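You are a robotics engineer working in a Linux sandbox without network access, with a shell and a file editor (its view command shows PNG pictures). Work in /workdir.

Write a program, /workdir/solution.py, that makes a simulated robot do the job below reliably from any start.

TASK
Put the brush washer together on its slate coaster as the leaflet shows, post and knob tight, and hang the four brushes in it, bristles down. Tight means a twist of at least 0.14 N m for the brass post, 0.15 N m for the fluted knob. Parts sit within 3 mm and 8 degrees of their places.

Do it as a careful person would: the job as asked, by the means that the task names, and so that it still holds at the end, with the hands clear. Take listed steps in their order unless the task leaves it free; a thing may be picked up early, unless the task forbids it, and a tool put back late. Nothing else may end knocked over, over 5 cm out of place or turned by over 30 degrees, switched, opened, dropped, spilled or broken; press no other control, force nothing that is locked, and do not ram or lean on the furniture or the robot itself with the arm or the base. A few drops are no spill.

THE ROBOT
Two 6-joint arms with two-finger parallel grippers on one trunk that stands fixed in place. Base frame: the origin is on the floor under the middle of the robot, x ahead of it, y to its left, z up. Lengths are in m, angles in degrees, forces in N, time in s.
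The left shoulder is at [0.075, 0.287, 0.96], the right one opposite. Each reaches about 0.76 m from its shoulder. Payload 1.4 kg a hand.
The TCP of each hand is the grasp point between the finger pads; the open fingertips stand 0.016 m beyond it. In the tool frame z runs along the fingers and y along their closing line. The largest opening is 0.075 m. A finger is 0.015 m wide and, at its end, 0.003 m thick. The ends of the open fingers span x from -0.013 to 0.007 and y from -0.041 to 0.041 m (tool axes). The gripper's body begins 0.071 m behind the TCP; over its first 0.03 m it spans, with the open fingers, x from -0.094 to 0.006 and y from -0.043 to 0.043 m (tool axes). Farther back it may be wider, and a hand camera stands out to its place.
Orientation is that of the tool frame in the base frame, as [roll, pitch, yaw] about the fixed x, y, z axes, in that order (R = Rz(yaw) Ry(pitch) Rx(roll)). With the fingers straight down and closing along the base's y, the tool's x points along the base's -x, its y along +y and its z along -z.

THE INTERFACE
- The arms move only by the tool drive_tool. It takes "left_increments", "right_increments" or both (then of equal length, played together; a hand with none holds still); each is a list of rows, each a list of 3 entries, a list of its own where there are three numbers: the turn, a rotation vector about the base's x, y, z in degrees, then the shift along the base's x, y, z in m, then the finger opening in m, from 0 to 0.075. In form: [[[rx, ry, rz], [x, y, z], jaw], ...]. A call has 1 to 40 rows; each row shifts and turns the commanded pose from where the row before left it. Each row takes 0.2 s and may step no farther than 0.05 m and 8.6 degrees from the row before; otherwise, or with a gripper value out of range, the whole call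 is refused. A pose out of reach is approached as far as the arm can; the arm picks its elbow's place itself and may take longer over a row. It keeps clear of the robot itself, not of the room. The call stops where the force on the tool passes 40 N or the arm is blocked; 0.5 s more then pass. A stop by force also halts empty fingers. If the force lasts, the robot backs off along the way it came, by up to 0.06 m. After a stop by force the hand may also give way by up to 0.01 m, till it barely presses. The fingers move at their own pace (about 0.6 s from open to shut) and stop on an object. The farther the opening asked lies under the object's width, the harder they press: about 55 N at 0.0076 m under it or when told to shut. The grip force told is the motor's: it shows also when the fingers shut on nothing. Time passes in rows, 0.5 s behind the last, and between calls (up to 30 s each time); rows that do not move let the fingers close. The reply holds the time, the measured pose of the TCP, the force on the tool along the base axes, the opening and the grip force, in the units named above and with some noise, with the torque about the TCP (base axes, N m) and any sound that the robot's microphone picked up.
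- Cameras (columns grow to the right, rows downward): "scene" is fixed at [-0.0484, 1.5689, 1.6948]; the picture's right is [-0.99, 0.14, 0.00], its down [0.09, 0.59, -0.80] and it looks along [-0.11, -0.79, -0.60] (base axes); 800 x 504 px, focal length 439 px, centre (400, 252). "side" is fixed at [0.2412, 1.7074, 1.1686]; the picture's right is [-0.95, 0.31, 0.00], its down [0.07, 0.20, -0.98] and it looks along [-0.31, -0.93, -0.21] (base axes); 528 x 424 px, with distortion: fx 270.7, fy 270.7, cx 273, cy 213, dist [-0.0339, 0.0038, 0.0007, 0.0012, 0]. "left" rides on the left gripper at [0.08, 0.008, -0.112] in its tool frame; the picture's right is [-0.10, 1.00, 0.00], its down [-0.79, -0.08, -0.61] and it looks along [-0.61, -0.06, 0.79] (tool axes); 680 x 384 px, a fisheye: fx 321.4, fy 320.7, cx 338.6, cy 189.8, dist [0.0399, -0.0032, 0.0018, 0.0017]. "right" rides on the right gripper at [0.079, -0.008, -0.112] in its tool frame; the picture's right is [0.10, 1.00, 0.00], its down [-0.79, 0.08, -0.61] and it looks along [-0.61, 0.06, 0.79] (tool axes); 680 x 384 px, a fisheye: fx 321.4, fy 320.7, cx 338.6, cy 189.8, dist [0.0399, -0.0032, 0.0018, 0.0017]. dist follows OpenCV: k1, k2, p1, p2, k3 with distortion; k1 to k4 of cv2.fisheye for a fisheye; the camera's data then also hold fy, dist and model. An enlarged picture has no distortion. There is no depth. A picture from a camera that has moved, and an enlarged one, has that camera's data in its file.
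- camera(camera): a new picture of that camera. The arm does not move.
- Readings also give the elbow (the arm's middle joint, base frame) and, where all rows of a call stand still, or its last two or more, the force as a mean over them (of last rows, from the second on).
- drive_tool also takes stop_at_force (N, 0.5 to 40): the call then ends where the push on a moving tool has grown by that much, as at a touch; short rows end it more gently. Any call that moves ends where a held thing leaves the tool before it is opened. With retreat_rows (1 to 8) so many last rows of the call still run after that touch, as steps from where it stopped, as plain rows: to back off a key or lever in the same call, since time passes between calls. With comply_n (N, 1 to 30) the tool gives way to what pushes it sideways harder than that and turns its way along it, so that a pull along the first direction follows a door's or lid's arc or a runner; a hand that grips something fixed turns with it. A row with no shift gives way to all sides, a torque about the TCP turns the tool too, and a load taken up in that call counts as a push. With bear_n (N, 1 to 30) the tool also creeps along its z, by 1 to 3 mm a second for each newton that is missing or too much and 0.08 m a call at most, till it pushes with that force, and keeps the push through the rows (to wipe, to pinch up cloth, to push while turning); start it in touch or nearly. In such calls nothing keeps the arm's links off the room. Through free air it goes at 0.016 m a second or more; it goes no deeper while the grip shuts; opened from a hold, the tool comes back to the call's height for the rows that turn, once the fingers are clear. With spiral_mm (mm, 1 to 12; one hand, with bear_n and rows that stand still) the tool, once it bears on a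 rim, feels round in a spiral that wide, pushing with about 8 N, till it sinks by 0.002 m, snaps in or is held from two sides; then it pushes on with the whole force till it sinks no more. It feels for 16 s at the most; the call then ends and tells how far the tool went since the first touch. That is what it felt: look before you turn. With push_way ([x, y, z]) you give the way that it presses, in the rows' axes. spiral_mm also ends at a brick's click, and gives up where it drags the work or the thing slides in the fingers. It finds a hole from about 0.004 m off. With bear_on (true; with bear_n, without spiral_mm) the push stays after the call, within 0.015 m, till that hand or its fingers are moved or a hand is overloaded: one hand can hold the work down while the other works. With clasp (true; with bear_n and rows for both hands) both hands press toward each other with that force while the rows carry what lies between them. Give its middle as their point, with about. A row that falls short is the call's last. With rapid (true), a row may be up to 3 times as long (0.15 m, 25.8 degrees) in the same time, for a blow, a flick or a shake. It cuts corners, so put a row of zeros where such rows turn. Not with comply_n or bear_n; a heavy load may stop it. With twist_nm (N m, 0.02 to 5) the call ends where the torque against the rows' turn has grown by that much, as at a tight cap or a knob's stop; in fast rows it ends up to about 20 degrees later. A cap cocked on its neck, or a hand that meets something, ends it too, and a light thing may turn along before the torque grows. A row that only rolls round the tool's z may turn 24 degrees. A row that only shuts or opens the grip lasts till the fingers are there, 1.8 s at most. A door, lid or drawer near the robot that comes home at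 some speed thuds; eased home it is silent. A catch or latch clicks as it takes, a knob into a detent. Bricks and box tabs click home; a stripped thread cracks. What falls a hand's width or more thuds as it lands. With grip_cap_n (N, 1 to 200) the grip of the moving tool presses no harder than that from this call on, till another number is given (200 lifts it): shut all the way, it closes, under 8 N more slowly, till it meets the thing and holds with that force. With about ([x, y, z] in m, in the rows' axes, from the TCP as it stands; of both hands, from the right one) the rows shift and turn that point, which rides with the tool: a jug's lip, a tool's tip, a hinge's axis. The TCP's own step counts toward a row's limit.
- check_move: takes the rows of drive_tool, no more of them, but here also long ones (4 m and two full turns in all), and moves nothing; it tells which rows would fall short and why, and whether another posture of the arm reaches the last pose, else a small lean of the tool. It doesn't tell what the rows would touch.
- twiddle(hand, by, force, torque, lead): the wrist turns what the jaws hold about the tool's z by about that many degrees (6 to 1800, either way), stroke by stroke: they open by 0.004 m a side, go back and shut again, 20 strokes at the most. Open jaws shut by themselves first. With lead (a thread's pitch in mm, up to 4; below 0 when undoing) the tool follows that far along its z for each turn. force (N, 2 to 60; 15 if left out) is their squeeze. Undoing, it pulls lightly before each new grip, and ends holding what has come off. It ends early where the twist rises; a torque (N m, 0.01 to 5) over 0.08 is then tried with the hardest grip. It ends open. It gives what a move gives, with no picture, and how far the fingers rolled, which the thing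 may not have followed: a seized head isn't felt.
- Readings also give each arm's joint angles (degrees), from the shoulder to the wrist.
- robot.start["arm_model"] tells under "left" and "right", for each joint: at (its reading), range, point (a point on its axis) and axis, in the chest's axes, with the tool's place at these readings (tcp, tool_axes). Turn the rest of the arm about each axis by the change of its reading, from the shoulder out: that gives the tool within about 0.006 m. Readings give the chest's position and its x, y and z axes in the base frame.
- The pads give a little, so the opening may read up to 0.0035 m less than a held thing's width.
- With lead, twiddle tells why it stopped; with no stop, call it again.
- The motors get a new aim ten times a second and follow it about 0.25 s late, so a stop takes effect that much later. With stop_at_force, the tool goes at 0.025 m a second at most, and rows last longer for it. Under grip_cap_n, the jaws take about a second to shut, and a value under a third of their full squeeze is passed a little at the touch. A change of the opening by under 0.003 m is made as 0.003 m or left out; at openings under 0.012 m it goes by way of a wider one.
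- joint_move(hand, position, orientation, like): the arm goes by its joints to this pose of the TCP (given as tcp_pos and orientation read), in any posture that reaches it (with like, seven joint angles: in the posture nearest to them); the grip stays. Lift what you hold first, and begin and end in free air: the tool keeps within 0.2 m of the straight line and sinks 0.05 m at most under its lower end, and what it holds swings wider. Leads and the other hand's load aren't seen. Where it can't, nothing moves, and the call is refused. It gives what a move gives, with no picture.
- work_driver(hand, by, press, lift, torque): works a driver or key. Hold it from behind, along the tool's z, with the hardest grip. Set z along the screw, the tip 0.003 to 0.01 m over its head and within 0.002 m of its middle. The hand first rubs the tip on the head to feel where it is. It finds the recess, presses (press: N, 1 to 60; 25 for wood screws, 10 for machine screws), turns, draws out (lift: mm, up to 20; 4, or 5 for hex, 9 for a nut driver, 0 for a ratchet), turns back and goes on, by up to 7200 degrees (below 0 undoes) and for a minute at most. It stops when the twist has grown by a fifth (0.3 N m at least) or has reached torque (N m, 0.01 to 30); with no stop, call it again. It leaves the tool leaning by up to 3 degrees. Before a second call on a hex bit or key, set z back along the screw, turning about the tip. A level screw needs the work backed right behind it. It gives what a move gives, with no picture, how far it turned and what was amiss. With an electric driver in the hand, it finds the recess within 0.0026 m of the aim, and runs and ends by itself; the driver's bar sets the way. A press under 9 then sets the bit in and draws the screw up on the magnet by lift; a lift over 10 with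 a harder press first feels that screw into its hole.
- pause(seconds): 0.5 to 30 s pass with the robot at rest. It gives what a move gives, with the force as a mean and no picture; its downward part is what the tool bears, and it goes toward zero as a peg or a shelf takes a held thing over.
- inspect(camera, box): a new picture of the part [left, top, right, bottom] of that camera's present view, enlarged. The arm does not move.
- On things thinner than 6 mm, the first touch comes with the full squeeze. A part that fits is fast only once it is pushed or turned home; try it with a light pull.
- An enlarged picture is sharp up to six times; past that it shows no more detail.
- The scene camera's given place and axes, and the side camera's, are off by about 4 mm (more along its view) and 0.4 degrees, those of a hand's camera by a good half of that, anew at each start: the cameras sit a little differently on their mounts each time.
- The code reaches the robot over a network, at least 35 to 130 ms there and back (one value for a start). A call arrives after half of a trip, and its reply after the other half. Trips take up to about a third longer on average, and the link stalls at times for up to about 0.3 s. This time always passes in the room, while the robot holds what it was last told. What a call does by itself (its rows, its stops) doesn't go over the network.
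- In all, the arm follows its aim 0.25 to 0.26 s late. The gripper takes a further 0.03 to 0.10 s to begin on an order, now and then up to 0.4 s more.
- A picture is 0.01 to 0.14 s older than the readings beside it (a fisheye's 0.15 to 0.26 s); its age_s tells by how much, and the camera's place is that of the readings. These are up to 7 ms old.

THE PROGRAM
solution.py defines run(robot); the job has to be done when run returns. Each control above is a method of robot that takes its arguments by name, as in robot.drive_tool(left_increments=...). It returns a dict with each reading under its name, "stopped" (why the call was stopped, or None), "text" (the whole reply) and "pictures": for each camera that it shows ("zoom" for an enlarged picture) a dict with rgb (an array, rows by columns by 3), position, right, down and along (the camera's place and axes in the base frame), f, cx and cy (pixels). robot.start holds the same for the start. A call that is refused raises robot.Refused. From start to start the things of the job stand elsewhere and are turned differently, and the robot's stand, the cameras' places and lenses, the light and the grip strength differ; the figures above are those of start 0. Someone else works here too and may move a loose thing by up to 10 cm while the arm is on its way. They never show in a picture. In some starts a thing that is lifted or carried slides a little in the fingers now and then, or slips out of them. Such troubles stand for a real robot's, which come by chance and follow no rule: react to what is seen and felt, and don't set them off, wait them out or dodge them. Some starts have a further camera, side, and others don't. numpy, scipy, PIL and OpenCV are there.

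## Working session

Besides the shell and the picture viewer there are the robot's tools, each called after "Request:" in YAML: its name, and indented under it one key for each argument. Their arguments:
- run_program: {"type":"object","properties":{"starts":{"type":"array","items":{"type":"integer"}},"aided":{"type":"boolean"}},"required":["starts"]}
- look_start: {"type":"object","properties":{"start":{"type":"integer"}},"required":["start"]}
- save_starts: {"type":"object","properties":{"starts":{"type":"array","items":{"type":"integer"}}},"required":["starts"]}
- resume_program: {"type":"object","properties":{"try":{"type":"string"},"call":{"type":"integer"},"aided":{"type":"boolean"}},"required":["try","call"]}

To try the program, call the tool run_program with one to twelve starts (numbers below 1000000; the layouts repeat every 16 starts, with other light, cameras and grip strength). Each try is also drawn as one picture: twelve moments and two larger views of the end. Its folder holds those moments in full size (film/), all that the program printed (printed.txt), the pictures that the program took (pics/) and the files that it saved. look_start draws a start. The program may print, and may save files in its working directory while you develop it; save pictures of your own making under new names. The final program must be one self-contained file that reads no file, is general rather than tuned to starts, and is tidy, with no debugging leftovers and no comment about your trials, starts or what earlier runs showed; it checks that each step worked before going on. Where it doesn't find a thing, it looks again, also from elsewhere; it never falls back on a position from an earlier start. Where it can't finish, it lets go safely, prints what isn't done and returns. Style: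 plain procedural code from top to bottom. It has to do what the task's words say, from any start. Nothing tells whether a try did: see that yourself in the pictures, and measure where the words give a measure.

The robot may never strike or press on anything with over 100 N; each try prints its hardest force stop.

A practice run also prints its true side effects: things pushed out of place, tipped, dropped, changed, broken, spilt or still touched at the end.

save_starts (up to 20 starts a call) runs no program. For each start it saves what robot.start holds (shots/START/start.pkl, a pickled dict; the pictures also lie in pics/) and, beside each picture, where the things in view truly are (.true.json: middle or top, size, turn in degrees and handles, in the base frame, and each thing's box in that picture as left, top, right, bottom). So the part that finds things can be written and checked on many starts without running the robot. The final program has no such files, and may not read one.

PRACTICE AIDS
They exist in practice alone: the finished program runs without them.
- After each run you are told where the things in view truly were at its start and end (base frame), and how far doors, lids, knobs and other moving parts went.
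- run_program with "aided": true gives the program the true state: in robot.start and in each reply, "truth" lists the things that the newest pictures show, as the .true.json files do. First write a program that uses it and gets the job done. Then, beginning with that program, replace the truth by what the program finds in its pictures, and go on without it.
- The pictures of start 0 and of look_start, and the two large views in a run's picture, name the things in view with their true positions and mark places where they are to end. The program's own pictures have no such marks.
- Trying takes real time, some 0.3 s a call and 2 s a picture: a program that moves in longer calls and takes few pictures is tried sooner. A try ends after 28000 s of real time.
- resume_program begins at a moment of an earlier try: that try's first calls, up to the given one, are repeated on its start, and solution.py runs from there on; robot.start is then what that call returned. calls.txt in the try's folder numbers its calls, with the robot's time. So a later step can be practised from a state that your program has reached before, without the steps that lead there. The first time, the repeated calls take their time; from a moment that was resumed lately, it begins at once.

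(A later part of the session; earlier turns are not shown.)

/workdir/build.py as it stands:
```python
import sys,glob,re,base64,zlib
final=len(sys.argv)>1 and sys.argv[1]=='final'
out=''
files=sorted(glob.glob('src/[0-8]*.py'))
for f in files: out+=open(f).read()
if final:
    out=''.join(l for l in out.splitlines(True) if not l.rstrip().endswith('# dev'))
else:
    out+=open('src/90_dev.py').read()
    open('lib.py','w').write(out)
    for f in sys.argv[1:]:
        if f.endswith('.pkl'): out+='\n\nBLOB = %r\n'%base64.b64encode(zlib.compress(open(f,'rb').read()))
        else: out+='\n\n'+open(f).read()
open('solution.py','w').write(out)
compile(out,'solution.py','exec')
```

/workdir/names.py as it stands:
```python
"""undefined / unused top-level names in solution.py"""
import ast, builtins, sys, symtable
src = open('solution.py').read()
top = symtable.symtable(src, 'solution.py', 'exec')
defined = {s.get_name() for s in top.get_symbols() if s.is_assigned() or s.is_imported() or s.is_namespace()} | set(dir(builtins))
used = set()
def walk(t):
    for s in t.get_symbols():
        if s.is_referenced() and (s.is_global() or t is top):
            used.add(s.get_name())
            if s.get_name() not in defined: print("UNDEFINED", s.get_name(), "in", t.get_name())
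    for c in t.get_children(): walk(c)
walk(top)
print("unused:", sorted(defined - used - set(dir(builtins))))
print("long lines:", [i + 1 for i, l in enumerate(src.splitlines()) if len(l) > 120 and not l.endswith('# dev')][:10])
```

```bash
cd /workdir && python3 build.py && python3 names.py | tail -5; cat sm; cat lg; cat dev/drop.py
```

```text
unused: ['ConvexHull', '_', 'put_truth', 'restore', 'run']
long lines: [1976, 1991, 1995, 2004, 2029, 2048, 2049, 2055, 2058, 2068]
#!/bin/bash
# sm RUNNUMBER : short summary of a batch
for d in $(ls -d runs/$1_start* | sort -V); do echo "== ${d#runs/} $(tail -1 $d/log.txt | cut -c1-11) $(grep -c ' case' $d/log.txt) cases"; grep -hE "TROUBLE|LEAFLET" $d/log.txt | cut -c1-${2:-150}; grep -Ev '^[a-z]+( [1-4])?: ' $d/printed.txt | tail -4 | cut -c1-200; done
#!/bin/bash
# lg RUN [grep -v pattern] [width]
grep -Ev "${2:- fit0| fit[1-9]|truth:}" runs/$1/log.txt | sed -E 's/np\.(float|int)64//g; s/([0-9]\.[0-9]{3})[0-9]+/\1/g; s/  +/ /g' | cut -c1-${3:-220}
plain_travel = travel
DROPS = {}


def travel(hand, goals, jaw=None, may_park=True):
    name = S[hand]["holds"]
    if "plan" not in DROPS:
        seed = int(abs(S["robot"].start["pictures"]["left"]["rgb"].astype(int).sum())) % 100000
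        rng = np.random.default_rng(seed)
        DROPS["rng"] = rng
        DROPS["plan"] = set(rng.choice(["pot", "sieve", "post", "holder", "knob", "post", "knob"], 2, replace=False)) | set(rng.choice(BRUSHES, 2, replace=False))
        log("DROP plan", DROPS["plan"])
    if name in DROPS["plan"]:
        DROPS["plan"].remove(name)
        poses = route(hand, goals[0], S[hand]["width"]) or []
        k = int(DROPS["rng"].integers(0, 5))
        if k and poses:
            drive(hand, [reading_for(hand, T) for T in poses[:k]], step=0.05)
        log("DROP", name, "at", pose(name)[:3, 3] / MM, "k", k)
        drive(hand, [], S[hand]["width"] + 0.008, rest=4)
        set_jaw(hand, 0)
        raise Trouble("dev drop")
    return plain_travel(hand, goals, jaw, may_park)


plain_search = search


def search(names, first=()):
    DEV["fails"] = DEV.get("fails", 0)
    if DEV["fails"] > 1:
        raise Trouble("dev: no more searching")
    try:
        plain_search(names, first)
    except Trouble:
        DEV["fails"] += 1
        raise
```

Request:
run_program:
  starts: [81,82,83,84,85,86,87,88,89,90,91,92]
  aided: true

```text
start 81: the program ran to its end; ended at 789 s after 531 calls; force stops 0; side effects: none; picture: runs/034_start81/film.png
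truly, at the start (base frame, m): slate coaster middle [0.323, 0.071, 0.751], turned 25.0 degrees; steel rinsing pot middle [0.283, 0.27, 0.768], turned 178.0 degrees; sieve plate middle [0.54, 0.122, 0.76], turned 137.0 degrees; brush holder middle [0.369, 0.433, 0.751], turned -172.0 degrees; wash brush middle [0.422, -0.112, 0.76], turned -85.0 degrees; wash brush middle [0.426, -0.156, 0.76], turned -85.0 degrees; wash brush middle [0.429, -0.2, 0.76], turned -85.0 degrees; wash brush middle [0.433, -0.244, 0.76], turned -85.0 degrees; brass post middle [0.466, 0.339, 0.788], turned -52.0 degrees; fluted knob middle [0.579, -0.057, 0.749], turned -153.0 degrees; post block middle [0.466, 0.339, 0.752], turned -52.0 degrees; brush rest middle [0.427, -0.178, 0.751], turned 5.0 degrees; leaflet middle [0.702, 0.439, 0.873], turned -98.0 degrees
truly, at the end (base frame, m): slate coaster middle [0.323, 0.071, 0.751], turned 25.0 degrees; steel rinsing pot middle [0.322, 0.071, 0.784], turned 156.0 degrees; sieve plate middle [0.323, 0.071, 0.78], turned 90.0 degrees; brush holder middle [0.322, 0.071, 0.863], turned -52.0 degrees; wash brush middle [0.305, 0.093, 0.872], turned -37.0 degrees; wash brush middle [0.34, 0.049, 0.872], turned -36.0 degrees; wash brush middle [0.3, 0.053, 0.872], turned -22.0 degrees; wash brush middle [0.344, 0.088, 0.872], turned -45.0 degrees; brass post middle [0.322, 0.071, 0.842], turned -150.0 degrees; fluted knob middle [0.322, 0.071, 0.883], turned 54.0 degrees; post block middle [0.461, 0.339, 0.752], turned -52.0 degrees; leaflet middle [0.702, 0.439, 0.873], turned -98.0 degrees
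The brush washer is together and the four brushes hang in it.

start 82: the program ran to its end; ended at 815 s after 520 calls; force stops 0; side effects: none; picture: runs/034_start82/film.png
truly, at the start (base frame, m): slate coaster middle [0.35, 0.003, 0.751], turned 74.0 degrees; steel rinsing pot middle [0.304, 0.358, 0.768], turned 173.0 degrees; sieve plate middle [0.388, 0.171, 0.76], turned -73.0 degrees; brush holder middle [0.316, 0.538, 0.751], turned -95.0 degrees; wash brush middle [0.414, -0.187, 0.76], turned -85.0 degrees; wash brush middle [0.417, -0.231, 0.76], turned -85.0 degrees; wash brush middle [0.421, -0.275, 0.76], turned -85.0 degrees; wash brush middle [0.424, -0.318, 0.76], turned -85.0 degrees; brass post middle [0.432, 0.397, 0.788], turned -62.0 degrees; fluted knob middle [0.474, 0.0, 0.749], turned 1.0 degrees; brush rest middle [0.419, -0.253, 0.751], turned 5.0 degrees; post block middle [0.432, 0.397, 0.752], turned -62.0 degrees; leaflet middle [0.608, 0.316, 0.873], turned -83.0 degrees
truly, at the end (base frame, m): slate coaster middle [0.35, 0.003, 0.751], turned 74.0 degrees; steel rinsing pot middle [0.35, 0.003, 0.784], turned -166.0 degrees; sieve plate middle [0.35, 0.003, 0.78], turned 5.0 degrees; brush holder middle [0.35, 0.002, 0.863], turned 140.0 degrees; wash brush middle [0.328, 0.021, 0.872], turned -12.0 degrees; wash brush middle [0.331, -0.018, 0.872], turned -18.0 degrees; wash brush middle [0.372, -0.015, 0.872], turned -40.0 degrees; wash brush middle [0.368, 0.024, 0.872], turned -15.0 degrees; brass post middle [0.35, 0.003, 0.842], turned -25.0 degrees; fluted knob middle [0.35, 0.003, 0.883], turned -81.0 degrees; post block middle [0.426, 0.394, 0.752], turned -62.0 degrees; brush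 rest middle [0.419, -0.251, 0.751], turned 5.0 degrees; leaflet middle [0.608, 0.316, 0.873], turned -83.0 degrees
The brush washer is together and the four brushes hang in it.

start 83: the program ran to its end; ended at 559 s after 325 calls; force stops 0; side effects: none; picture: runs/034_start83/film.png
truly, at the start (base frame, m): slate coaster middle [0.238, 0.044, 0.751], turned 83.0 degrees; steel rinsing pot middle [0.227, 0.236, 0.768], turned 118.0 degrees; sieve plate middle [0.467, 0.116, 0.76], turned 8.0 degrees; brush holder middle [0.441, 0.516, 0.751], turned 179.0 degrees; wash brush middle [0.433, -0.179, 0.76], turned -97.0 degrees; wash brush middle [0.427, -0.222, 0.76], turned -97.0 degrees; wash brush middle [0.422, -0.266, 0.76], turned -97.0 degrees; wash brush middle [0.417, -0.31, 0.76], turned -97.0 degrees; brass post middle [0.34, 0.284, 0.788], turned -90.0 degrees; fluted knob middle [0.401, -0.049, 0.749], turned -168.0 degrees; post block middle [0.34, 0.284, 0.752], turned -90.0 degrees; brush rest middle [0.425, -0.244, 0.751], turned -7.0 degrees; leaflet middle [0.646, 0.391, 0.873], turned -85.0 degrees
truly, at the end (base frame, m): slate coaster middle [0.238, 0.044, 0.751], turned 83.0 degrees; steel rinsing pot middle [0.24, 0.143, 0.781], turned 116.0 degrees; sieve plate middle [0.238, 0.042, 0.776], turned 33.0 degrees; brush holder middle [0.441, 0.516, 0.751], turned 179.0 degrees; wash brush middle [0.433, -0.179, 0.76], turned -97.0 degrees; wash brush middle [0.427, -0.222, 0.76], turned -97.0 degrees; wash brush middle [0.422, -0.266, 0.76], turned -97.0 degrees; wash brush middle [0.417, -0.31, 0.76], turned -97.0 degrees; brass post middle [0.238, 0.042, 0.838], turned -115.0 degrees; fluted knob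 middle [0.401, -0.049, 0.749], turned -168.0 degrees; post block middle [0.334, 0.284, 0.752], turned -90.0 degrees; brush rest middle [0.425, -0.244, 0.751], turned -7.0 degrees; leaflet middle [0.646, 0.391, 0.873], turned -85.0 degrees
pot: stopped in row 8 (right hand): the held thing left the tool; the commanded pose is now the measured one
pot: the coaster is not where it was
sieve: the coaster is not where it was
sieve: the coaster is not where it was
post: the coaster is not where it was
post: the coaster is not where it was
post: the coaster is not where it was
post: the coaster is not where it was
post: the coaster is not where it was
post: the coaster is not where it was
post: the coaster is not where it was
post: the coaster is not where it was
post: the coaster is not where it was
post: the coaster is not where it was
Stopped: gave up on the post. Not done: post, holder, knob, brush 1, brush 2, brush 3, brush 4.

start 84: the program ran to its end; ended at 886 s after 625 calls; force stops 0; side effects: none; picture: runs/034_start84/film.png
truly, at the start (base frame, m): slate coaster middle [0.385, 0.06, 0.751], turned -43.0 degrees; steel rinsing pot middle [0.331, 0.241, 0.768], turned 101.0 degrees; sieve plate middle [0.472, 0.268, 0.76], turned 76.0 degrees; brush holder middle [0.361, 0.384, 0.751], turned 165.0 degrees; wash brush middle [0.554, -0.111, 0.76], turned -92.0 degrees; wash brush middle [0.552, -0.154, 0.76], turned -92.0 degrees; wash brush middle [0.55, -0.198, 0.76], turned -92.0 degrees; wash brush middle [0.548, -0.242, 0.76], turned -92.0 degrees; brass post middle [0.522, 0.371, 0.788], turned -130.0 degrees; fluted knob middle [0.601, -0.001, 0.749], turned 171.0 degrees; post block middle [0.522, 0.371, 0.752],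 turned -130.0 degrees; leaflet middle [0.717, 0.271, 0.873], turned -91.0 degrees; brush rest middle [0.551, -0.176, 0.751], turned -2.0 degrees
truly, at the end (base frame, m): slate coaster middle [0.385, 0.06, 0.751], turned -44.0 degrees; steel rinsing pot middle [0.384, 0.06, 0.784], turned 38.0 degrees; sieve plate middle [0.384, 0.06, 0.78], turned -17.0 degrees; brush holder middle [0.384, 0.059, 0.863], turned -83.0 degrees; wash brush middle [0.388, 0.032, 0.872], turned -132.0 degrees; wash brush middle [0.357, 0.056, 0.872], turned -38.0 degrees; wash brush middle [0.381, 0.088, 0.872], turned -63.0 degrees; wash brush middle [0.412, 0.064, 0.872], turned -68.0 degrees; brass post middle [0.384, 0.06, 0.842], turned 126.0 degrees; fluted knob middle [0.384, 0.06, 0.883], turned -34.0 degrees; post block middle [0.517, 0.37, 0.752], turned -130.0 degrees
The brush washer is together and the four brushes hang in it.

start 85: the program ran to its end; ended at 736 s after 518 calls; force stops 0; side effects: none; picture: runs/034_start85/film.png
truly, at the start (base frame, m): slate coaster middle [0.384, 0.067, 0.751], turned -92.0 degrees; steel rinsing pot middle [0.309, 0.235, 0.768], turned 4.0 degrees; sieve plate middle [0.512, 0.232, 0.76], turned -8.0 degrees; brush holder middle [0.455, 0.458, 0.751], turned -123.0 degrees; wash brush middle [0.378, -0.152, 0.76], turned -122.0 degrees; wash brush middle [0.355, -0.189, 0.76], turned -122.0 degrees; wash brush middle [0.332, -0.227, 0.76], turned -122.0 degrees; wash brush middle [0.309, -0.264, 0.76], turned -122.0 degrees; brass post middle [0.51, 0.36, 0.788], turned -90.0 degrees; fluted knob middle [0.52, -0.063, 0.749], turned -55.0 degrees; brush rest middle [0.343, -0.208, 0.751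], turned -32.0 degrees; post block middle [0.51, 0.36, 0.752], turned -90.0 degrees; leaflet middle [0.766, 0.253, 0.873], turned -86.0 degrees
truly, at the end (base frame, m): slate coaster middle [0.384, 0.067, 0.751], turned -93.0 degrees; steel rinsing pot middle [0.384, 0.068, 0.784], turned -74.0 degrees; sieve plate middle [0.383, 0.068, 0.78], turned -106.0 degrees; brush holder middle [0.383, 0.068, 0.863], turned -52.0 degrees; wash brush middle [0.405, 0.086, 0.872], turned -44.0 degrees; wash brush middle [0.366, 0.09, 0.872], turned -48.0 degrees; wash brush middle [0.401, 0.046, 0.872], turned -52.0 degrees; wash brush middle [0.361, 0.05, 0.872], turned -38.0 degrees; brass post middle [0.384, 0.068, 0.842], turned 103.0 degrees; fluted knob middle [0.384, 0.068, 0.883], turned 75.0 degrees; post block middle [0.503, 0.359, 0.752], turned -90.0 degrees; brush rest middle [0.343, -0.206, 0.751], turned -30.0 degrees
The brush washer is together and the four brushes hang in it.

start 86: the program ran to its end; ended at 833 s after 547 calls; force stops 0; side effects: none; picture: runs/034_start86/film.png
truly, at the start (base frame, m): slate coaster middle [0.47, -0.202, 0.751], turned -4.0 degrees; steel rinsing pot middle [0.277, -0.153, 0.768], turned -99.0 degrees; sieve plate middle [0.407, 0.01, 0.76], turned -104.0 degrees; brush holder middle [0.288, 0.088, 0.751], turned -81.0 degrees; wash brush middle [0.432, -0.369, 0.76], turned -87.0 degrees; wash brush middle [0.434, -0.413, 0.76], turned -87.0 degrees; wash brush middle [0.436, -0.457, 0.76], turned -87.0 degrees; wash brush middle [0.438, -0.501, 0.76], turned -87.0 degrees; brass post middle [0.558, 0.105, 0.788], turned -87.0 degrees; fluted knob middle [0.313, -0.326,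 0.749], turned 98.0 degrees; brush rest middle [0.435, -0.435, 0.751], turned 3.0 degrees; post block middle [0.558, 0.105, 0.752], turned -87.0 degrees
truly, at the end (base frame, m): slate coaster middle [0.47, -0.201, 0.751], turned -4.0 degrees; steel rinsing pot middle [0.47, -0.202, 0.784], turned 162.0 degrees; sieve plate middle [0.471, -0.202, 0.78], turned 178.0 degrees; brush holder middle [0.47, -0.202, 0.863], turned 44.0 degrees; wash brush middle [0.49, -0.221, 0.872], turned -45.0 degrees; wash brush middle [0.49, -0.182, 0.872], turned -103.0 degrees; wash brush middle [0.451, -0.221, 0.872], turned -90.0 degrees; wash brush middle [0.451, -0.182, 0.872], turned -84.0 degrees; brass post middle [0.47, -0.202, 0.842], turned -179.0 degrees; fluted knob middle [0.47, -0.202, 0.883], turned -72.0 degrees; brush rest middle [0.435, -0.436, 0.751], turned 2.0 degrees
post: no way to carry the post
The brush washer is together and the four brushes hang in it.

start 87: the program ran to its end; ended at 926 s after 618 calls; force stops 0; side effects: none; picture: runs/034_start87/film.png
truly, at the start (base frame, m): slate coaster middle [0.467, -0.032, 0.751], turned 180.0 degrees; steel rinsing pot middle [0.371, 0.253, 0.768], turned 32.0 degrees; sieve plate middle [0.547, 0.211, 0.76], turned -128.0 degrees; brush holder middle [0.451, 0.492, 0.751], turned -68.0 degrees; wash brush middle [0.412, -0.22, 0.76], turned -84.0 degrees; wash brush middle [0.417, -0.264, 0.76], turned -84.0 degrees; wash brush middle [0.422, -0.307, 0.76], turned -84.0 degrees; wash brush middle [0.426, -0.351, 0.76], turned -84.0 degrees; brass post middle [0.584, 0.377, 0.788], turned -122.0 degrees; fluted knob middle [0.606, 0.08, 0.749], turned -14.0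 degrees; brush rest middle [0.419, -0.286, 0.751], turned 6.0 degrees; post block middle [0.584, 0.377, 0.752], turned -122.0 degrees
truly, at the end (base frame, m): slate coaster middle [0.467, -0.032, 0.751], turned 180.0 degrees; steel rinsing pot middle [0.467, -0.033, 0.784], turned 9.0 degrees; sieve plate middle [0.467, -0.032, 0.78], turned -156.0 degrees; brush holder middle [0.467, -0.033, 0.863], turned 74.0 degrees; wash brush middle [0.493, -0.041, 0.872], turned -57.0 degrees; wash brush middle [0.475, -0.005, 0.872], turned -55.0 degrees; wash brush middle [0.459, -0.059, 0.872], turned -37.0 degrees; wash brush middle [0.44, -0.024, 0.872], turned -76.0 degrees; brass post middle [0.467, -0.033, 0.842], turned 174.0 degrees; fluted knob middle [0.467, -0.033, 0.883], turned 142.0 degrees; brush rest middle [0.419, -0.286, 0.751], turned 6.0 degrees; post block middle [0.577, 0.376, 0.752], turned -122.0 degrees
pot: the pot is not where it was
The brush washer is together and the four brushes hang in it.

start 88: the program ran to its end; ended at 789 s after 531 calls; force stops 0; side effects: none; picture: runs/034_start88/film.png
truly, at the start (base frame, m): slate coaster middle [0.429, 0.033, 0.751], turned 65.0 degrees; steel rinsing pot middle [0.245, 0.229, 0.768], turned 127.0 degrees; sieve plate middle [0.381, 0.319, 0.76], turned -100.0 degrees; brush holder middle [0.346, 0.621, 0.751], turned -39.0 degrees; wash brush middle [0.449, -0.11, 0.76], turned -107.0 degrees; wash brush middle [0.436, -0.152, 0.76], turned -107.0 degrees; wash brush middle [0.423, -0.194, 0.76], turned -107.0 degrees; wash brush middle [0.41, -0.236, 0.76], turned -107.0 degrees; brass post middle [0.414, 0.442, 0.788], turned -57.0 degrees; fluted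 knob middle [0.213, 0.088, 0.749], turned -9.0 degrees; post block middle [0.414, 0.442, 0.752], turned -57.0 degrees; leaflet middle [0.628, 0.416, 0.873], turned -78.0 degrees; brush rest middle [0.429, -0.173, 0.751], turned -17.0 degrees
truly, at the end (base frame, m): slate coaster middle [0.429, 0.033, 0.751], turned 65.0 degrees; steel rinsing pot middle [0.428, 0.033, 0.784], turned 24.0 degrees; sieve plate middle [0.429, 0.032, 0.78], turned 145.0 degrees; brush holder middle [0.429, 0.033, 0.863], turned 27.0 degrees; wash brush middle [0.416, 0.057, 0.872], turned -65.0 degrees; wash brush middle [0.403, 0.021, 0.872], turned -58.0 degrees; wash brush middle [0.441, 0.007, 0.872], turned -20.0 degrees; wash brush middle [0.453, 0.045, 0.872], turned -47.0 degrees; brass post middle [0.428, 0.033, 0.842], turned 172.0 degrees; fluted knob middle [0.428, 0.033, 0.883], turned 60.0 degrees; post block middle [0.412, 0.44, 0.752], turned -57.0 degrees; leaflet middle [0.628, 0.416, 0.873], turned -78.0 degrees; brush rest middle [0.429, -0.172, 0.751], turned -17.0 degrees
The brush washer is together and the four brushes hang in it.

start 89: the program ran to its end; ended at 898 s after 623 calls; force stops 0; side effects: none; picture: runs/034_start89/film.png
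truly, at the start (base frame, m): slate coaster middle [0.446, 0.059, 0.751], turned 129.0 degrees; steel rinsing pot middle [0.361, 0.238, 0.768], turned 49.0 degrees; sieve plate middle [0.612, 0.12, 0.76], turned 94.0 degrees; brush holder middle [0.455, 0.469, 0.751], turned -110.0 degrees; wash brush middle [0.418, -0.212, 0.76], turned -65.0 degrees; wash brush middle [0.436, -0.252, 0.76], turned -65.0 degrees; wash brush middle [0.455, -0.292, 0.76], turned -65.0 degrees; wash brush middle [0.473, -0.332, 0.76], turned -65.0 degrees; brass post middle [0.484, 0.354, 0.788], turned -105.0 degrees; fluted knob middle [0.638, -0.052, 0.749], turned -134.0 degrees; brush rest middle [0.446, -0.272, 0.751], turned 25.0 degrees; post block middle [0.484, 0.354, 0.752], turned -105.0 degrees
truly, at the end (base frame, m): slate coaster middle [0.446, 0.059, 0.751], turned 128.0 degrees; steel rinsing pot middle [0.446, 0.06, 0.784], turned 143.0 degrees; sieve plate middle [0.446, 0.059, 0.78], turned -164.0 degrees; brush holder middle [0.446, 0.06, 0.863], turned 167.0 degrees; wash brush middle [0.44, 0.033, 0.872], turned -28.0 degrees; wash brush middle [0.418, 0.066, 0.872], turned -21.0 degrees; wash brush middle [0.473, 0.054, 0.872], turned -44.0 degrees; wash brush middle [0.452, 0.088, 0.872], turned -62.0 degrees; brass post middle [0.446, 0.06, 0.842], turned -57.0 degrees; fluted knob middle [0.446, 0.06, 0.883], turned -163.0 degrees; post block middle [0.479, 0.353, 0.752], turned -105.0 degrees; brush rest middle [0.445, -0.271, 0.751], turned 25.0 degrees
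The brush washer is together and the four brushes hang in it.

start 90: the program ran to its end; ended at 845 s after 527 calls; force stops 0; side effects: none; picture: runs/034_start90/film.png
truly, at the start (base frame, m): slate coaster middle [0.486, 0.087, 0.751], turned 127.0 degrees; steel rinsing pot middle [0.352, 0.265, 0.768], turned -125.0 degrees; sieve plate middle [0.498, 0.274, 0.76], turned -74.0 degrees; brush holder middle [0.41, 0.515, 0.751], turned 174.0 degrees; wash brush middle [0.504, -0.098, 0.76], turned -104.0 degrees; wash brush middle [0.493, -0.141, 0.76], turned -104.0 degrees; wash brush middle [0.482, -0.183, 0.76], turned -104.0 degrees; wash brush middle [0.471, -0.226, 0.76], turned -104.0 degrees; brass post middle [0.407, 0.41, 0.788], turned -73.0 degrees; fluted knob middle [0.315, 0.061, 0.749], turned -145.0 degrees; post block middle [0.407, 0.41, 0.752], turned -73.0 degrees; brush rest middle [0.487, -0.162, 0.751], turned -14.0 degrees; leaflet middle [0.743, 0.351, 0.873], turned -78.0 degrees
truly, at the end (base frame, m): slate coaster middle [0.486, 0.087, 0.751], turned 127.0 degrees; steel rinsing pot middle [0.485, 0.087, 0.784], turned 77.0 degrees; sieve plate middle [0.485, 0.087, 0.78], turned 136.0 degrees; brush holder middle [0.485, 0.086, 0.863], turned -166.0 degrees; wash brush middle [0.512, 0.094, 0.872], turned -86.0 degrees; wash brush middle [0.458, 0.079, 0.872], turned -82.0 degrees; wash brush middle [0.491, 0.059, 0.872], turned -70.0 degrees; wash brush middle [0.479, 0.113, 0.872], turned -60.0 degrees; brass post middle [0.485, 0.087, 0.842], turned 57.0 degrees; fluted knob middle [0.485, 0.087, 0.883], turned -70.0 degrees; post block middle [0.403, 0.409, 0.752], turned -73.0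 degrees
sieve: the sieve is not where it was
The brush washer is together and the four brushes hang in it.

start 91: the program ran to its end; ended at 805 s after 537 calls; force stops 0; side effects: none; picture: runs/034_start91/film.png
truly, at the start (base frame, m): slate coaster middle [0.392, -0.021, 0.751], turned -168.0 degrees; steel rinsing pot middle [0.224, 0.271, 0.768], turned 71.0 degrees; sieve plate middle [0.399, 0.2, 0.76], turned -89.0 degrees; brush holder middle [0.416, 0.463, 0.751], turned 37.0 degrees; wash brush middle [0.422, -0.223, 0.76], turned -105.0 degrees; wash brush middle [0.411, -0.266, 0.76], turned -105.0 degrees; wash brush middle [0.399, -0.308, 0.76], turned -105.0 degrees; wash brush middle [0.388, -0.351, 0.76], turned -105.0 degrees; brass post middle [0.513, 0.256, 0.788], turned -115.0 degrees; fluted knob middle [0.312, 0.115, 0.749], turned 156.0 degrees; brush rest middle [0.405, -0.287, 0.751], turned -15.0 degrees; post block middle [0.513, 0.256, 0.752], turned -115.0 degrees; leaflet middle [0.682, 0.293, 0.873], turned -87.0 degrees
truly, at the end (base frame, m): slate coaster middle [0.392, -0.021, 0.751], turned -168.0 degrees; steel rinsing pot middle [0.392, -0.02, 0.784], turned -97.0 degrees; sieve plate middle [0.392, -0.02, 0.78], turned 131.0 degrees; brush holder middle [0.392, -0.019, 0.863], turned 79.0 degrees; wash brush middle [0.387, -0.047, 0.872], turned -82.0 degrees; wash brush middle [0.42, -0.025, 0.872], turned -23.0 degrees; wash brush middle [0.398, 0.007, 0.872], turned -75.0 degrees; wash brush middle [0.365, -0.014, 0.872], turned -72.0 degrees; brass post middle [0.392, -0.02, 0.842], turned 55.0 degrees; fluted knob middle [0.392, -0.02, 0.883], turned -131.0 degrees;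 brush rest middle [0.405, -0.287, 0.751], turned -14.0 degrees; post block middle [0.507, 0.257, 0.752], turned -115.0 degrees
The brush washer is together and the four brushes hang in it.

start 92: the program ran to its end; ended at 957 s after 569 calls; force stops 0; side effects: none; picture: runs/034_start92/film.png
truly, at the start (base frame, m): slate coaster middle [0.455, -0.025, 0.751], turned 94.0 degrees; steel rinsing pot middle [0.358, 0.245, 0.768], turned -5.0 degrees; sieve plate middle [0.5, 0.206, 0.76], turned -160.0 degrees; brush holder middle [0.572, 0.521, 0.751], turned -167.0 degrees; wash brush middle [0.451, -0.188, 0.76], turned -83.0 degrees; wash brush middle [0.456, -0.232, 0.76], turned -83.0 degrees; wash brush middle [0.461, -0.275, 0.76], turned -83.0 degrees; wash brush middle [0.467, -0.319, 0.76], turned -83.0 degrees; brass post middle [0.42, 0.421, 0.788], turned -115.0 degrees; fluted knob middle [0.558, 0.062, 0.749], turned -175.0 degrees; post block middle [0.42, 0.421, 0.752], turned -115.0 degrees; brush rest middle [0.459, -0.253, 0.751], turned 7.0 degrees
truly, at the end (base frame, m): slate coaster middle [0.455, -0.025, 0.751], turned 94.0 degrees; steel rinsing pot middle [0.455, -0.025, 0.784], turned 168.0 degrees; sieve plate middle [0.455, -0.025, 0.78], turned 19.0 degrees; brush holder middle [0.454, -0.025, 0.863], turned -178.0 degrees; wash brush middle [0.455, -0.053, 0.872], turned -95.0 degrees; wash brush middle [0.454, 0.003, 0.872], turned -69.0 degrees; wash brush middle [0.427, -0.026, 0.872], turned -75.0 degrees; wash brush middle [0.483, -0.024, 0.872], turned -64.0 degrees; brass post middle [0.455, -0.025, 0.842], turned 20.0 degrees; fluted knob middle [0.455, -0.025, 0.883], turned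 -169.0 degrees; post block middle [0.416, 0.419, 0.752], turned -115.0 degrees; brush rest middle [0.458, -0.252, 0.751], turned 8.0 degrees
The brush washer is together and the four brushes hang in it.
```

```bash
cd /workdir && ./sm 034 | head -60; awk '/CHECKPOINT survey/{f=1} f' runs/034_start83/log.txt | sed -E 's/np\.(float|int)64//g; s/([0-9]\.[0-9]{3})[0-9]+/\1/g; s/  +/ /g' | cut -c1-220 | head -120
```

```text
== 034_start81 [ 778|2142] 19 cases
The brush washer is together and the four brushes hang in it.
== 034_start82 [ 804|2097] 18 cases
The brush washer is together and the four brushes hang in it.
== 034_start83 [ 551|1392] 182 cases
[ 104| 325] TROUBLE pot stopped in row 8 (right hand): the held thing left the tool; the commanded pose is now the measured one
[ 113| 347] TROUBLE pot the coaster is not where it was
[ 183| 520] TROUBLE sieve the coaster is not where it was
[ 259| 730] TROUBLE sieve the coaster is not where it was
[ 391|1063] TROUBLE post the coaster is not where it was
[ 409|1100] TROUBLE post the coaster is not where it was
[ 426|1134] TROUBLE post the coaster is not where it was
[ 443|1171] TROUBLE post the coaster is not where it was
[ 461|1208] TROUBLE post the coaster is not where it was
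[ 479|1247] TROUBLE post the coaster is not where it was
[ 497|1281] TROUBLE post the coaster is not where it was
[ 514|1318] TROUBLE post the coaster is not where it was
[ 533|1355] TROUBLE post the coaster is not where it was
[ 551|1392] TROUBLE post the coaster is not where it was
Stopped: gave up on the post. Not done: post, holder, knob, brush 1, brush 2, brush 3, brush 4.
== 034_start84 [ 877|2370] 1 cases
The brush washer is together and the four brushes hang in it.
== 034_start85 [ 726|1974] 7 cases
The brush washer is together and the four brushes hang in it.
== 034_start86 [ 821|2167] 15 cases
[ 150| 444] TROUBLE post no way to carry the post
The brush washer is together and the four brushes hang in it.
== 034_start87 [ 913|2347] 6 cases
[  79| 241] TROUBLE pot the pot is not where it was
The brush washer is together and the four brushes hang in it.
== 034_start88 [ 779|2121] 20 cases
The brush washer is together and the four brushes hang in it.
== 034_start89 [ 886|2373] 26 cases
The brush washer is together and the four brushes hang in it.
== 034_start90 [ 833|2143] 4 cases
[  93| 278] TROUBLE sieve the sieve is not where it was
The brush washer is together and the four brushes hang in it.
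== 034_start91 [ 794|2080] 13 cases
The brush washer is together and the four brushes hang in it.
== 034_start92 [ 939|2374] 0 cases
The brush washer is together and the four brushes hang in it.
[ 78| 279] CHECKPOINT survey clock 78.3
[ 78| 281] plan pot ((0.804), 'right', 30, (87.545)) ((0.804), 'right', 30, (87.545))
[ 93| 300] fit043 right x2.6 sur 1 pot 0.94/965 d5.4mm 0.6deg
[ 93| 300] truth: pot [-7. 2. 0.] z740 tilt 0/0 yaw 118.0
[ 94| 306] fit044 right x2.4 sur 1 pot 0.96/1062 d1.5mm 0.1deg
[ 94| 306] truth: pot [-7. 1. 0.] z740 tilt 0/0 yaw 118.0
[ 99| 314] gripped pot 0.007 [ 0.25 -0.42 0.15 -0.39 -0.24 0.52]
[ 100| 319] fit045 right x2.1 sur 0 pot 0.98/863 d1.0mm 0.2deg
[ 100| 319] truth: pot [-6. 2. 1.] z765 tilt 2/2 yaw 118.0
[ 104| 325] TEXT stopped in row 8 (right hand): the held thing left the tool; the commanded pose is now the measured one
[ 104| 325] TROUBLE pot stopped in row 8 (right hand): the held thing left the tool; the commanded pose is now the measured one
[ 104| 325] CHECKPOINT trouble104 clock 104.2
[ 113| 346] case023 ['pot', 'coaster'] ['0.20/0.41 s5', '0.21/0.26 s7', '0.18/0.42 s7', '0.15/0.44 s20', '0.21/0.42 s8', '0.19/0.40 s14']
[ 113| 346] fit046 left x4.7 sur 8 pot 0.21/696 d3.4mm 3.3deg | coaster 0.42/774 d2.9mm 0.3deg
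[ 113| 346] case024 ['coaster'] ['0.40 s1', '0.39 s1', '0.21 s4', '0.40 s1', '0.38 s2', '0.40 s1']
[ 113| 346] fit047 left x4.7 sur 1 coaster 0.40/763 d2.8mm 0.2deg
[ 113| 347] case025 ['pot'] ['0.20 s3', '0.18 s2', '0.20 s4', '0.17 s6', '0.19 s5', '0.19 s2']
[ 113| 347] fit048 left x4.7 sur 4 pot 0.20/796 d5.2mm 3.1deg
[ 113| 347] case026 ['coaster'] ['0.40 s1', '0.39 s1', '0.21 s4', '0.40 s1', '0.38 s2', '0.40 s1']
[ 113| 347] fit049 left x4.7 sur 1 coaster 0.40/763 d2.8mm 0.2deg
[ 113| 347] TROUBLE pot the coaster is not where it was
[ 113| 347] CHECKPOINT trouble112 clock 112.8
[ 132| 377] fit050 left x1.0 sur 0 fingers left 0.98/252 d0.0mm 0.0deg
[ 132| 377] fit051 left x1.0 sur 4 sieve 0.82/117 d2.0mm 0.2deg | post 0.73/90 d2.1mm 0.3deg | holder 0.75/99 d1.9mm 0.2deg | knob 0.86/42 d2.2mm 0.2deg | brush 1 0.74/74 d2.8mm 0.1deg | brush 2 0.81/84 d2.4mm 0.1deg | b
[ 132| 377] truth: sieve [-7. 2. -0.] z740 tilt 0/0 yaw 8.0 | post [-9. 1. 2.] z746 tilt 0/0 yaw -90.0 | holder [-7. 3. 0.] z740 tilt 0/0 yaw 179.0 | knob [-6. 1. 1.] z740 tilt 0/0 yaw -168.0 | brush 1 [-7. 1. -1.] z753 
[ 136| 387] fit052 left x1.0 sur 0 fingers left 0.98/252 d0.0mm 0.0deg
[ 136| 387] fit053 left x1.0 sur 1 sieve 0.85/199 d0.8mm 0.1deg | knob 0.79/68 d1.0mm 0.1deg | brush 1 0.87/83 d1.5mm 0.0deg | brush 2 0.78/75 d1.1mm 0.1deg | brush 3 0.78/78 d1.3mm 0.1deg | brush 4 0.80/79 d1.4mm 0.1deg
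[ 136| 387] truth: sieve [-7. 2. -0.] z740 tilt 0/0 yaw 8.0 | knob [-6. 1. 1.] z740 tilt 0/0 yaw -168.0 | brush 1 [-7. 0. -1.] z753 tilt 90/90 yaw -97.0 | brush 2 [-7. 1. -0.] z753 tilt 90/90 yaw -97.0 | brush 3 [-7. 0. 
[ 141| 396] fit054 right x1.0 sur 0 fingers right 0.97/258 d0.0mm 0.0deg
[ 141| 396] fit055 right x1.0 sur 2 sieve 0.93/44 d1.1mm 0.1deg | post 0.74/78 d1.7mm 0.1deg | holder 0.62/102 d1.5mm 0.1deg | knob 0.86/75 d1.0mm 0.1deg | brush 1 1.00/68 d0.6mm 0.0deg | brush 2 0.88/192 d0.8mm 0.0deg |
[ 141| 396] truth: sieve [-7. 2. -0.] z740 tilt 0/0 yaw 8.0 | post [-8. 2. 2.] z746 tilt 0/0 yaw -90.0 | holder [-7. 3. 0.] z740 tilt 0/0 yaw 179.0 | knob [-6. 1. 1.] z740 tilt 0/0 yaw -168.0 | brush 1 [-7. 0. -1.] z753 
[ 141| 401] fit056 right x1.9 sur 3 coaster 0.84/515 d2.8mm 0.1deg
[ 141| 401] truth: coaster [-7. 1. 1.] z740 tilt 0/0 yaw 83.0
[ 141| 401] found coaster [230.83 45.06 740.05] [-0. -0. 1.]
[ 141| 401] CHECKPOINT pot clock 140.9
[ 141| 402] plan sieve ((0.399), 'left', 20, (-30.800)) ((0.399), 'left', 20, (-30.800))
[ 146| 410] fit057 left x3.5 sur 1 sieve 0.89/686 d1.5mm 0.1deg
[ 146| 410] truth: sieve [-7. 2. -0.] z740 tilt 0/0 yaw 8.0
[ 147| 415] fit058 left x3.2 sur 2 sieve 0.90/745 d2.1mm 0.1deg
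[ 147| 415] truth: sieve [-7. 1. -0.] z740 tilt 0/0 yaw 8.0
[ 154| 423] gripped sieve 0.017 [ 0.01 0.2 -0.05 -1.55 -0.55 -0.13]
[ 155| 431] fit059 left x2.7 sur 0 sieve 0.95/662 d0.6mm 0.2deg
[ 155| 431] truth: sieve [-6. 2. 1.] z773 tilt 1/1 yaw 8.0
[ 163| 449] fit060 left x2.8 sur 0 sieve 0.91/667 d0.0mm 0.0deg
[ 163| 449] truth: sieve [-8. 1. 0.] z829 tilt 1/1 yaw -36.0
[ 163| 453] case027 ['sieve', 'pot', 'coaster'] ['0.93/0.30/0.88 s32', '0.93/0.23/0.84 s3', '0.93/0.21/0.42 s7', '0.93/0.20/0.34 s17', '0.93/0.22/0.84 s7', '0.93/0.21/0.87 s9']
[ 163| 453] fit061 left x2.8 sur 3 sieve 0.93/665 d0.0mm 0.0deg | pot 0.23/532 d1.1mm 0.9deg | coaster 0.84/386 d1.2mm 0.2deg
[ 163| 454] fit062 left x2.8 sur 1 sieve 0.93/665 d0.0mm 0.0deg | coaster 0.84/388 d1.2mm 0.2deg
[ 163| 454] truth: sieve [-8. 1. -0.] z829 tilt 1/1 yaw -36.0 | coaster [-7. 1. 1.] z740 tilt 0/0 yaw 83.0
[ 163| 454] case028 ['pot'] ['0.22 s1', '0.21 s2', '0.22 s8', '0.20 s10', '0.21 s7', '0.20 s4']
[ 163| 454] fit063 left x2.8 sur 1 pot 0.22/534 d0.8mm 1.4deg
[ 167| 458] step 64.0 [ 1.4 -1.48 67.66] 0.6 lag [ 0.37 -0.04 -1.9 ] [1.2, -0.2, 1.1]
[ 168| 461] step 60.0 [ 0.06 1.27 58.03] 0.4 lag [ 0.4 -1.38 0.14] [0.1, -0.1, 1.2]
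[ 168| 465] case029 ['sieve', 'pot', 'coaster'] ['0.93/0.31/0.83 s12', '0.93/0.23/0.83 s4', '0.93/0.24/0.83 s5', '0.93/0.24/0.83 s23', '0.93/0.24/0.89 s13', '0.93/0.21/0.25 s6']
[ 168| 465] fit064 left x2.8 sur 12 sieve 0.93/665 d0.0mm 0.0deg | pot 0.31/518 d2.9mm 3.0deg | coaster 0.83/458 d1.2mm 0.0deg
[ 168| 465] fit065 left x2.8 sur 3 sieve 0.93/665 d0.0mm 0.0deg | coaster 0.84/425 d1.2mm 0.0deg
[ 168| 465] truth: sieve [-8. 1. 0.] z818 tilt 0/0 yaw -37.0 | coaster [-7. 1. 1.] z740 tilt 0/0 yaw 83.0
[ 168| 465] case030 ['pot'] ['0.28 s6', '0.23 s2', '0.25 s5', '0.27 s16', '0.27 s9', '0.20 s9']
[ 168| 465] fit066 left x2.8 sur 6 pot 0.28/523 d2.0mm 3.1deg
[ 171| 470] step 57.0 [-1.06 0.74 58.22] 0.4 lag [ 0.6 -1.71 -1.05] [-0.6, 0.0, 0.0]
[ 171| 473] step 55.0 [ 0.13 0.27 55.5 ] 0.4 lag [ 0.49 -1.95 -1.57] [-2.3, 0.6, 0.4]
[ 171| 477] case031 ['sieve', 'pot', 'coaster'] ['0.93/0.21/0.84 s17', '0.93/0.22/0.84 s1', '0.93/0.26/0.84 s4', '0.93/0.24/0.92 s16', '0.93/0.23/0.84 s12', '0.93/0.25/0.91 s11']
[ 171| 477] fit067 left x2.8 sur 11 sieve 0.93/665 d0.0mm 0.0deg | pot 0.25/564 d4.3mm 1.1deg | coaster 0.91/330 d0.2mm 0.1deg
[ 171| 477] fit068 left x2.8 sur 0 sieve 0.93/665 d0.0mm 0.0deg | coaster 0.84/440 d0.2mm 0.1deg
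[ 171| 477] truth: sieve [-8. 2. 0.] z815 tilt 0/0 yaw -37.0 | coaster [-7. 1. 1.] z740 tilt 0/0 yaw 83.0
[ 171| 478] case032 ['pot'] ['0.28 s3', '0.24 s3', '0.22 s3', '0.25 s14', '0.24 s5', '0.20 s5']
[ 171| 478] fit069 left x2.8 sur 3 pot 0.28/558 d1.4mm 2.0deg
[ 174| 483] step 47.5 [-0.62 1.42 47.54] 0.3 lag [ 0.18 -2.57 -1.38] [-1.2, 1.3, 0.5]
[ 174| 488] case033 ['sieve', 'pot', 'coaster'] ['0.93/0.27/0.74 s17', '0.94/0.29/0.73 s1', '0.94/0.26/0.73 s2', '0.94/0.26/0.80 s10', '0.94/0.28/0.72 s14', '0.94/0.22/0.81 s9']
[ 174| 488] fit070 left x2.8 sur 1 sieve 0.94/665 d0.0mm 0.0deg | pot 0.29/670 d1.3mm 0.3deg | coaster 0.73/541 d0.3mm 0.1deg
[ 174| 488] fit071 left x2.8 sur 1 sieve 0.94/598 d0.0mm 0.0deg | coaster 0.73/547 d0.3mm 0.1deg
[ 174| 488] truth: sieve [-7. 2. -0.] z807 tilt 0/0 yaw -37.0 | coaster [-7. 1. 1.] z740 tilt 0/0 yaw 83.0
[ 174| 489] case034 ['pot'] ['0.20 s10', '0.25 s4', '0.25 s4', '0.20 s11', '0.25 s3', '0.27 s5']
[ 174| 489] fit072 left x2.8 sur 5 pot 0.27/577 d2.3mm 2.5deg
[ 174| 489] lowered 47.5 [ 1.02 47.64 0.37]
[ 178| 494] step 23.3 [ 1.06 -0.49 22.99] 0.2 lag [-1.03 -1.08 -1.27] [0.1, 0.7, 1.2]
[ 178| 498] case035 ['sieve', 'pot', 'coaster'] ['0.94/0.17/0.66 s13', '0.93/0.14/0.61 s2', '0.93/0.15/0.61 s4', '0.95/0.15/0.62 s14', '0.95/0.17/0.62 s13', '0.96/0.12/0.60 s3']
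[ 178| 498] fit073 left x2.5 sur 13 sieve 0.94/350 d0.0mm 0.0deg | pot 0.17/726 d5.3mm 1.2deg | coaster 0.66/505 d0.5mm 0.1deg
[ 178| 499] case036 ['sieve', 'coaster'] ['0.95/0.60 s0', '0.95/0.60 s0', '0.95/0.60 s0', '0.95/0.60 s0', '0.95/0.35 s11', '0.95/0.60 s0']
[ 178| 499] fit074 left x2.5 sur 0 sieve 0.95/311 d0.0mm 0.0deg | coaster 0.60/660 d0.5mm 0.1deg
[ 178| 499] truth: sieve [-7. 2. 0.] z783 tilt 0/0 yaw -37.0 | coaster [-7. 1. 1.] z740 tilt 0/0 yaw 83.0
[ 178| 499] case037 ['pot'] ['0.15 s7', '0.15 s1', '0.18 s7', '0.17 s13', '0.16 s6', '0.16 s6']
[ 178| 499] fit075 left x2.5 sur 1 pot 0.15/854 d0.4mm 1.2deg
[ 178| 499] lowered 23.3 [ 2.25 23. 0.18]
[ 183| 510] step -1.0 [-0.83 0.34 -0.24] 0.1 lag [-0.92 -0.78 -1.98] [-0.3, 0.0, 0.3]
[ 183| 518] case038 ['sieve', 'pot', 'coaster'] ['0.97/0.14/0.42 s7', '0.97/0.14/0.42 s2', '0.97/0.14/0.40 s2', '0.93/0.15/0.28 s29', '0.96/0.13/0.41 s7', '0.95/0.14/0.48 s25']
[ 183| 518] fit076 left x2.3 sur 2 sieve 0.97/149 d0.1mm 0.0deg | pot 0.14/899 d1.9mm 0.3deg | coaster 0.42/694 d1.2mm 0.1deg
[ 183| 519] case039 ['sieve', 'coaster'] ['0.96/0.43 s2', '0.96/0.41 s2', '0.96/0.35 s6', '0.96/0.40 s1', '0.96/0.42 s1', '0.96/0.43 s1']
[ 183| 519] fit077 left x2.3 sur 2 sieve 0.96/147 d0.1mm 0.0deg | coaster 0.43/683 d1.2mm 0.1deg
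[ 183| 519] fit078 left x2.3 sur 0 sieve 0.96/147 d0.1mm 0.0deg
[ 183| 519] truth: sieve [-9. 1. -0.] z759 tilt 0/0 yaw -37.0
[ 183| 520] case040 ['pot'] ['0.14 s5', '0.12 s2', '0.13 s4', '0.14 s8', '0.14 s9', '0.16 s10']
[ 183| 520] fit079 left x2.3 sur 5 pot 0.14/898 d2.7mm 2.6deg
[ 183| 520] case041 ['coaster'] ['0.43 s1', '0.42 s1', '0.18 s4', '0.42 s1', '0.41 s1', '0.30 s5']
[ 183| 520] fit080 left x2.3 sur 1 coaster 0.43/683 d1.2mm 0.1deg
[ 183| 520] TROUBLE sieve the coaster is not where it was
[ 183| 520] CHECKPOINT trouble183 clock 183.0
[ 200| 558] fit081 right x1.0 sur 0 fingers right 0.93/258 d0.0mm 0.0deg
[ 200| 558] fit082 right x1.0 sur 2 post 0.68/62 d2.0mm 0.1deg | holder 0.65/103 d2.1mm 0.1deg | knob 0.81/48 d2.2mm 0.1deg | brush 1 0.80/81 d2.2mm 0.1deg | brush 2 0.86/107 d2.2mm 0.1deg | brush 3 0.81/106 d2.2mm 0.1de
[ 200| 558] truth: post [-8. 1. 2.] z746 tilt 0/0 yaw -90.0 | holder [-7. 2. 0.] z740 tilt 0/0 yaw 179.0 | knob [-6. 1. 1.] z740 tilt 0/0 yaw -168.0 | brush 1 [-8. 0. -1.] z753 tilt 90/90 yaw -97.0 | brush 2 [-8. 1. -0.]
[ 200| 562] case042 ['coaster'] ['0.47 s4', '0.47 s4', '0.47 s4', '0.24 s2', '0.20 s7', '0.47 s4']
[ 200| 563] case043 ['coaster'] ['0.47 s4', '0.47 s4', '0.47 s4', '0.24 s2', '0.20 s7', '0.47 s4']
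[ 200| 563] fit083 right x4.7 sur 4 coaster 0.47/661 d7.1mm 0.1deg
[ 206| 573] fit084 right x1.0 sur 0 fingers right 0.97/258 d0.0mm 0.0deg
[ 206| 573] fit085 right x1.0 sur 0 post 0.62/69 d1.5mm 0.1deg
[ 206| 573] truth: post [-8. 1. 2.] z746 tilt 0/0 yaw -90.0
[ 209| 584] fit086 right x1.0 sur 0 fingers right 0.97/258 d0.0mm 0.0deg
[ 209| 585] fit087 right x1.0 sur 2 post 0.73/84 d0.8mm 0.1deg | holder 0.64/103 d1.3mm 0.1deg | knob 0.91/78 d0.9mm 0.1deg | brush 1 0.98/46 d1.4mm 0.2deg | brush 2 0.84/164 d1.1mm 0.2deg | brush 3 0.88/127 d1.2mm 0.2de
[ 209| 585] truth: post [-8. 1. 1.] z746 tilt 0/0 yaw -90.0 | holder [-6. 2. 0.] z740 tilt 0/0 yaw 179.0 | knob [-7. 1. 1.] z740 tilt 0/0 yaw -168.0 | brush 1 [-8. 0. -1.] z753 tilt 90/90 yaw -97.0 | brush 2 [-8. 1. -0.]
[ 213| 595] fit088 right x1.0 sur 0 fingers right 0.96/258 d0.0mm 0.0deg
[ 213| 595] fit089 right x1.0 sur 1 knob 0.85/54 d0.9mm 0.1deg | brush 1 0.87/159 d0.5mm 0.1deg | brush 2 0.83/140 d0.7mm 0.1deg | brush 3 0.84/146 d0.6mm 0.1deg | brush 4 0.83/153 d0.6mm 0.1deg
[ 213| 595] truth: knob [-6. 1. 1.] z740 tilt 0/0 yaw -168.0 | brush 1 [-8. 0. -1.] z753 tilt 90/90 yaw -97.0 | brush 2 [-8. 1. -0.] z753 tilt 90/90 yaw -97.0 | brush 3 [-7. -0. -0.] z753 tilt 90/90 yaw -97.0 | brush 4 [
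[ 218| 609] fit090 right x1.0 sur 0 fingers right 0.95/258 d0.0mm 0.0deg
[ 218| 609] fit091 right x1.0 sur 1 post 0.80/76 d1.4mm 0.2deg | knob 0.85/70 d1.8mm 0.2deg
[ 218| 609] truth: post [-8. 1. 1.] z746 tilt 0/0 yaw -90.0 | knob [-7. 0. 1.] z740 tilt 0/0 yaw -168.0
[ 222| 620] fit092 right x1.0 sur 0 fingers right 0.96/258 d0.0mm 0.0deg
[ 222| 621] fit093 right x1.0 sur 1 knob 0.83/64 d1.1mm 0.1deg | brush 1 0.86/147 d0.9mm 0.1deg | brush 2 0.89/154 d0.9mm 0.2deg | brush 3 0.84/154 d0.9mm 0.1deg | brush 4 0.89/150 d0.9mm 0.1deg
[ 222| 621] truth: knob [-6. 1. 0.] z740 tilt 0/0 yaw -168.0 | brush 1 [-8. -0. -1.] z753 tilt 90/90 yaw -97.0 | brush 2 [-8. 1. -0.] z753 tilt 90/90 yaw -97.0 | brush 3 [-7. -0. -0.] z753 tilt 90/90 yaw -97.0 | brush 4 
[ 222| 627] fit094 right x3.9 sur 7 coaster 0.84/631 d8.7mm 0.2deg
[ 222| 627] truth: coaster [-7. 1. 1.] z740 tilt 0/0 yaw 83.0
```

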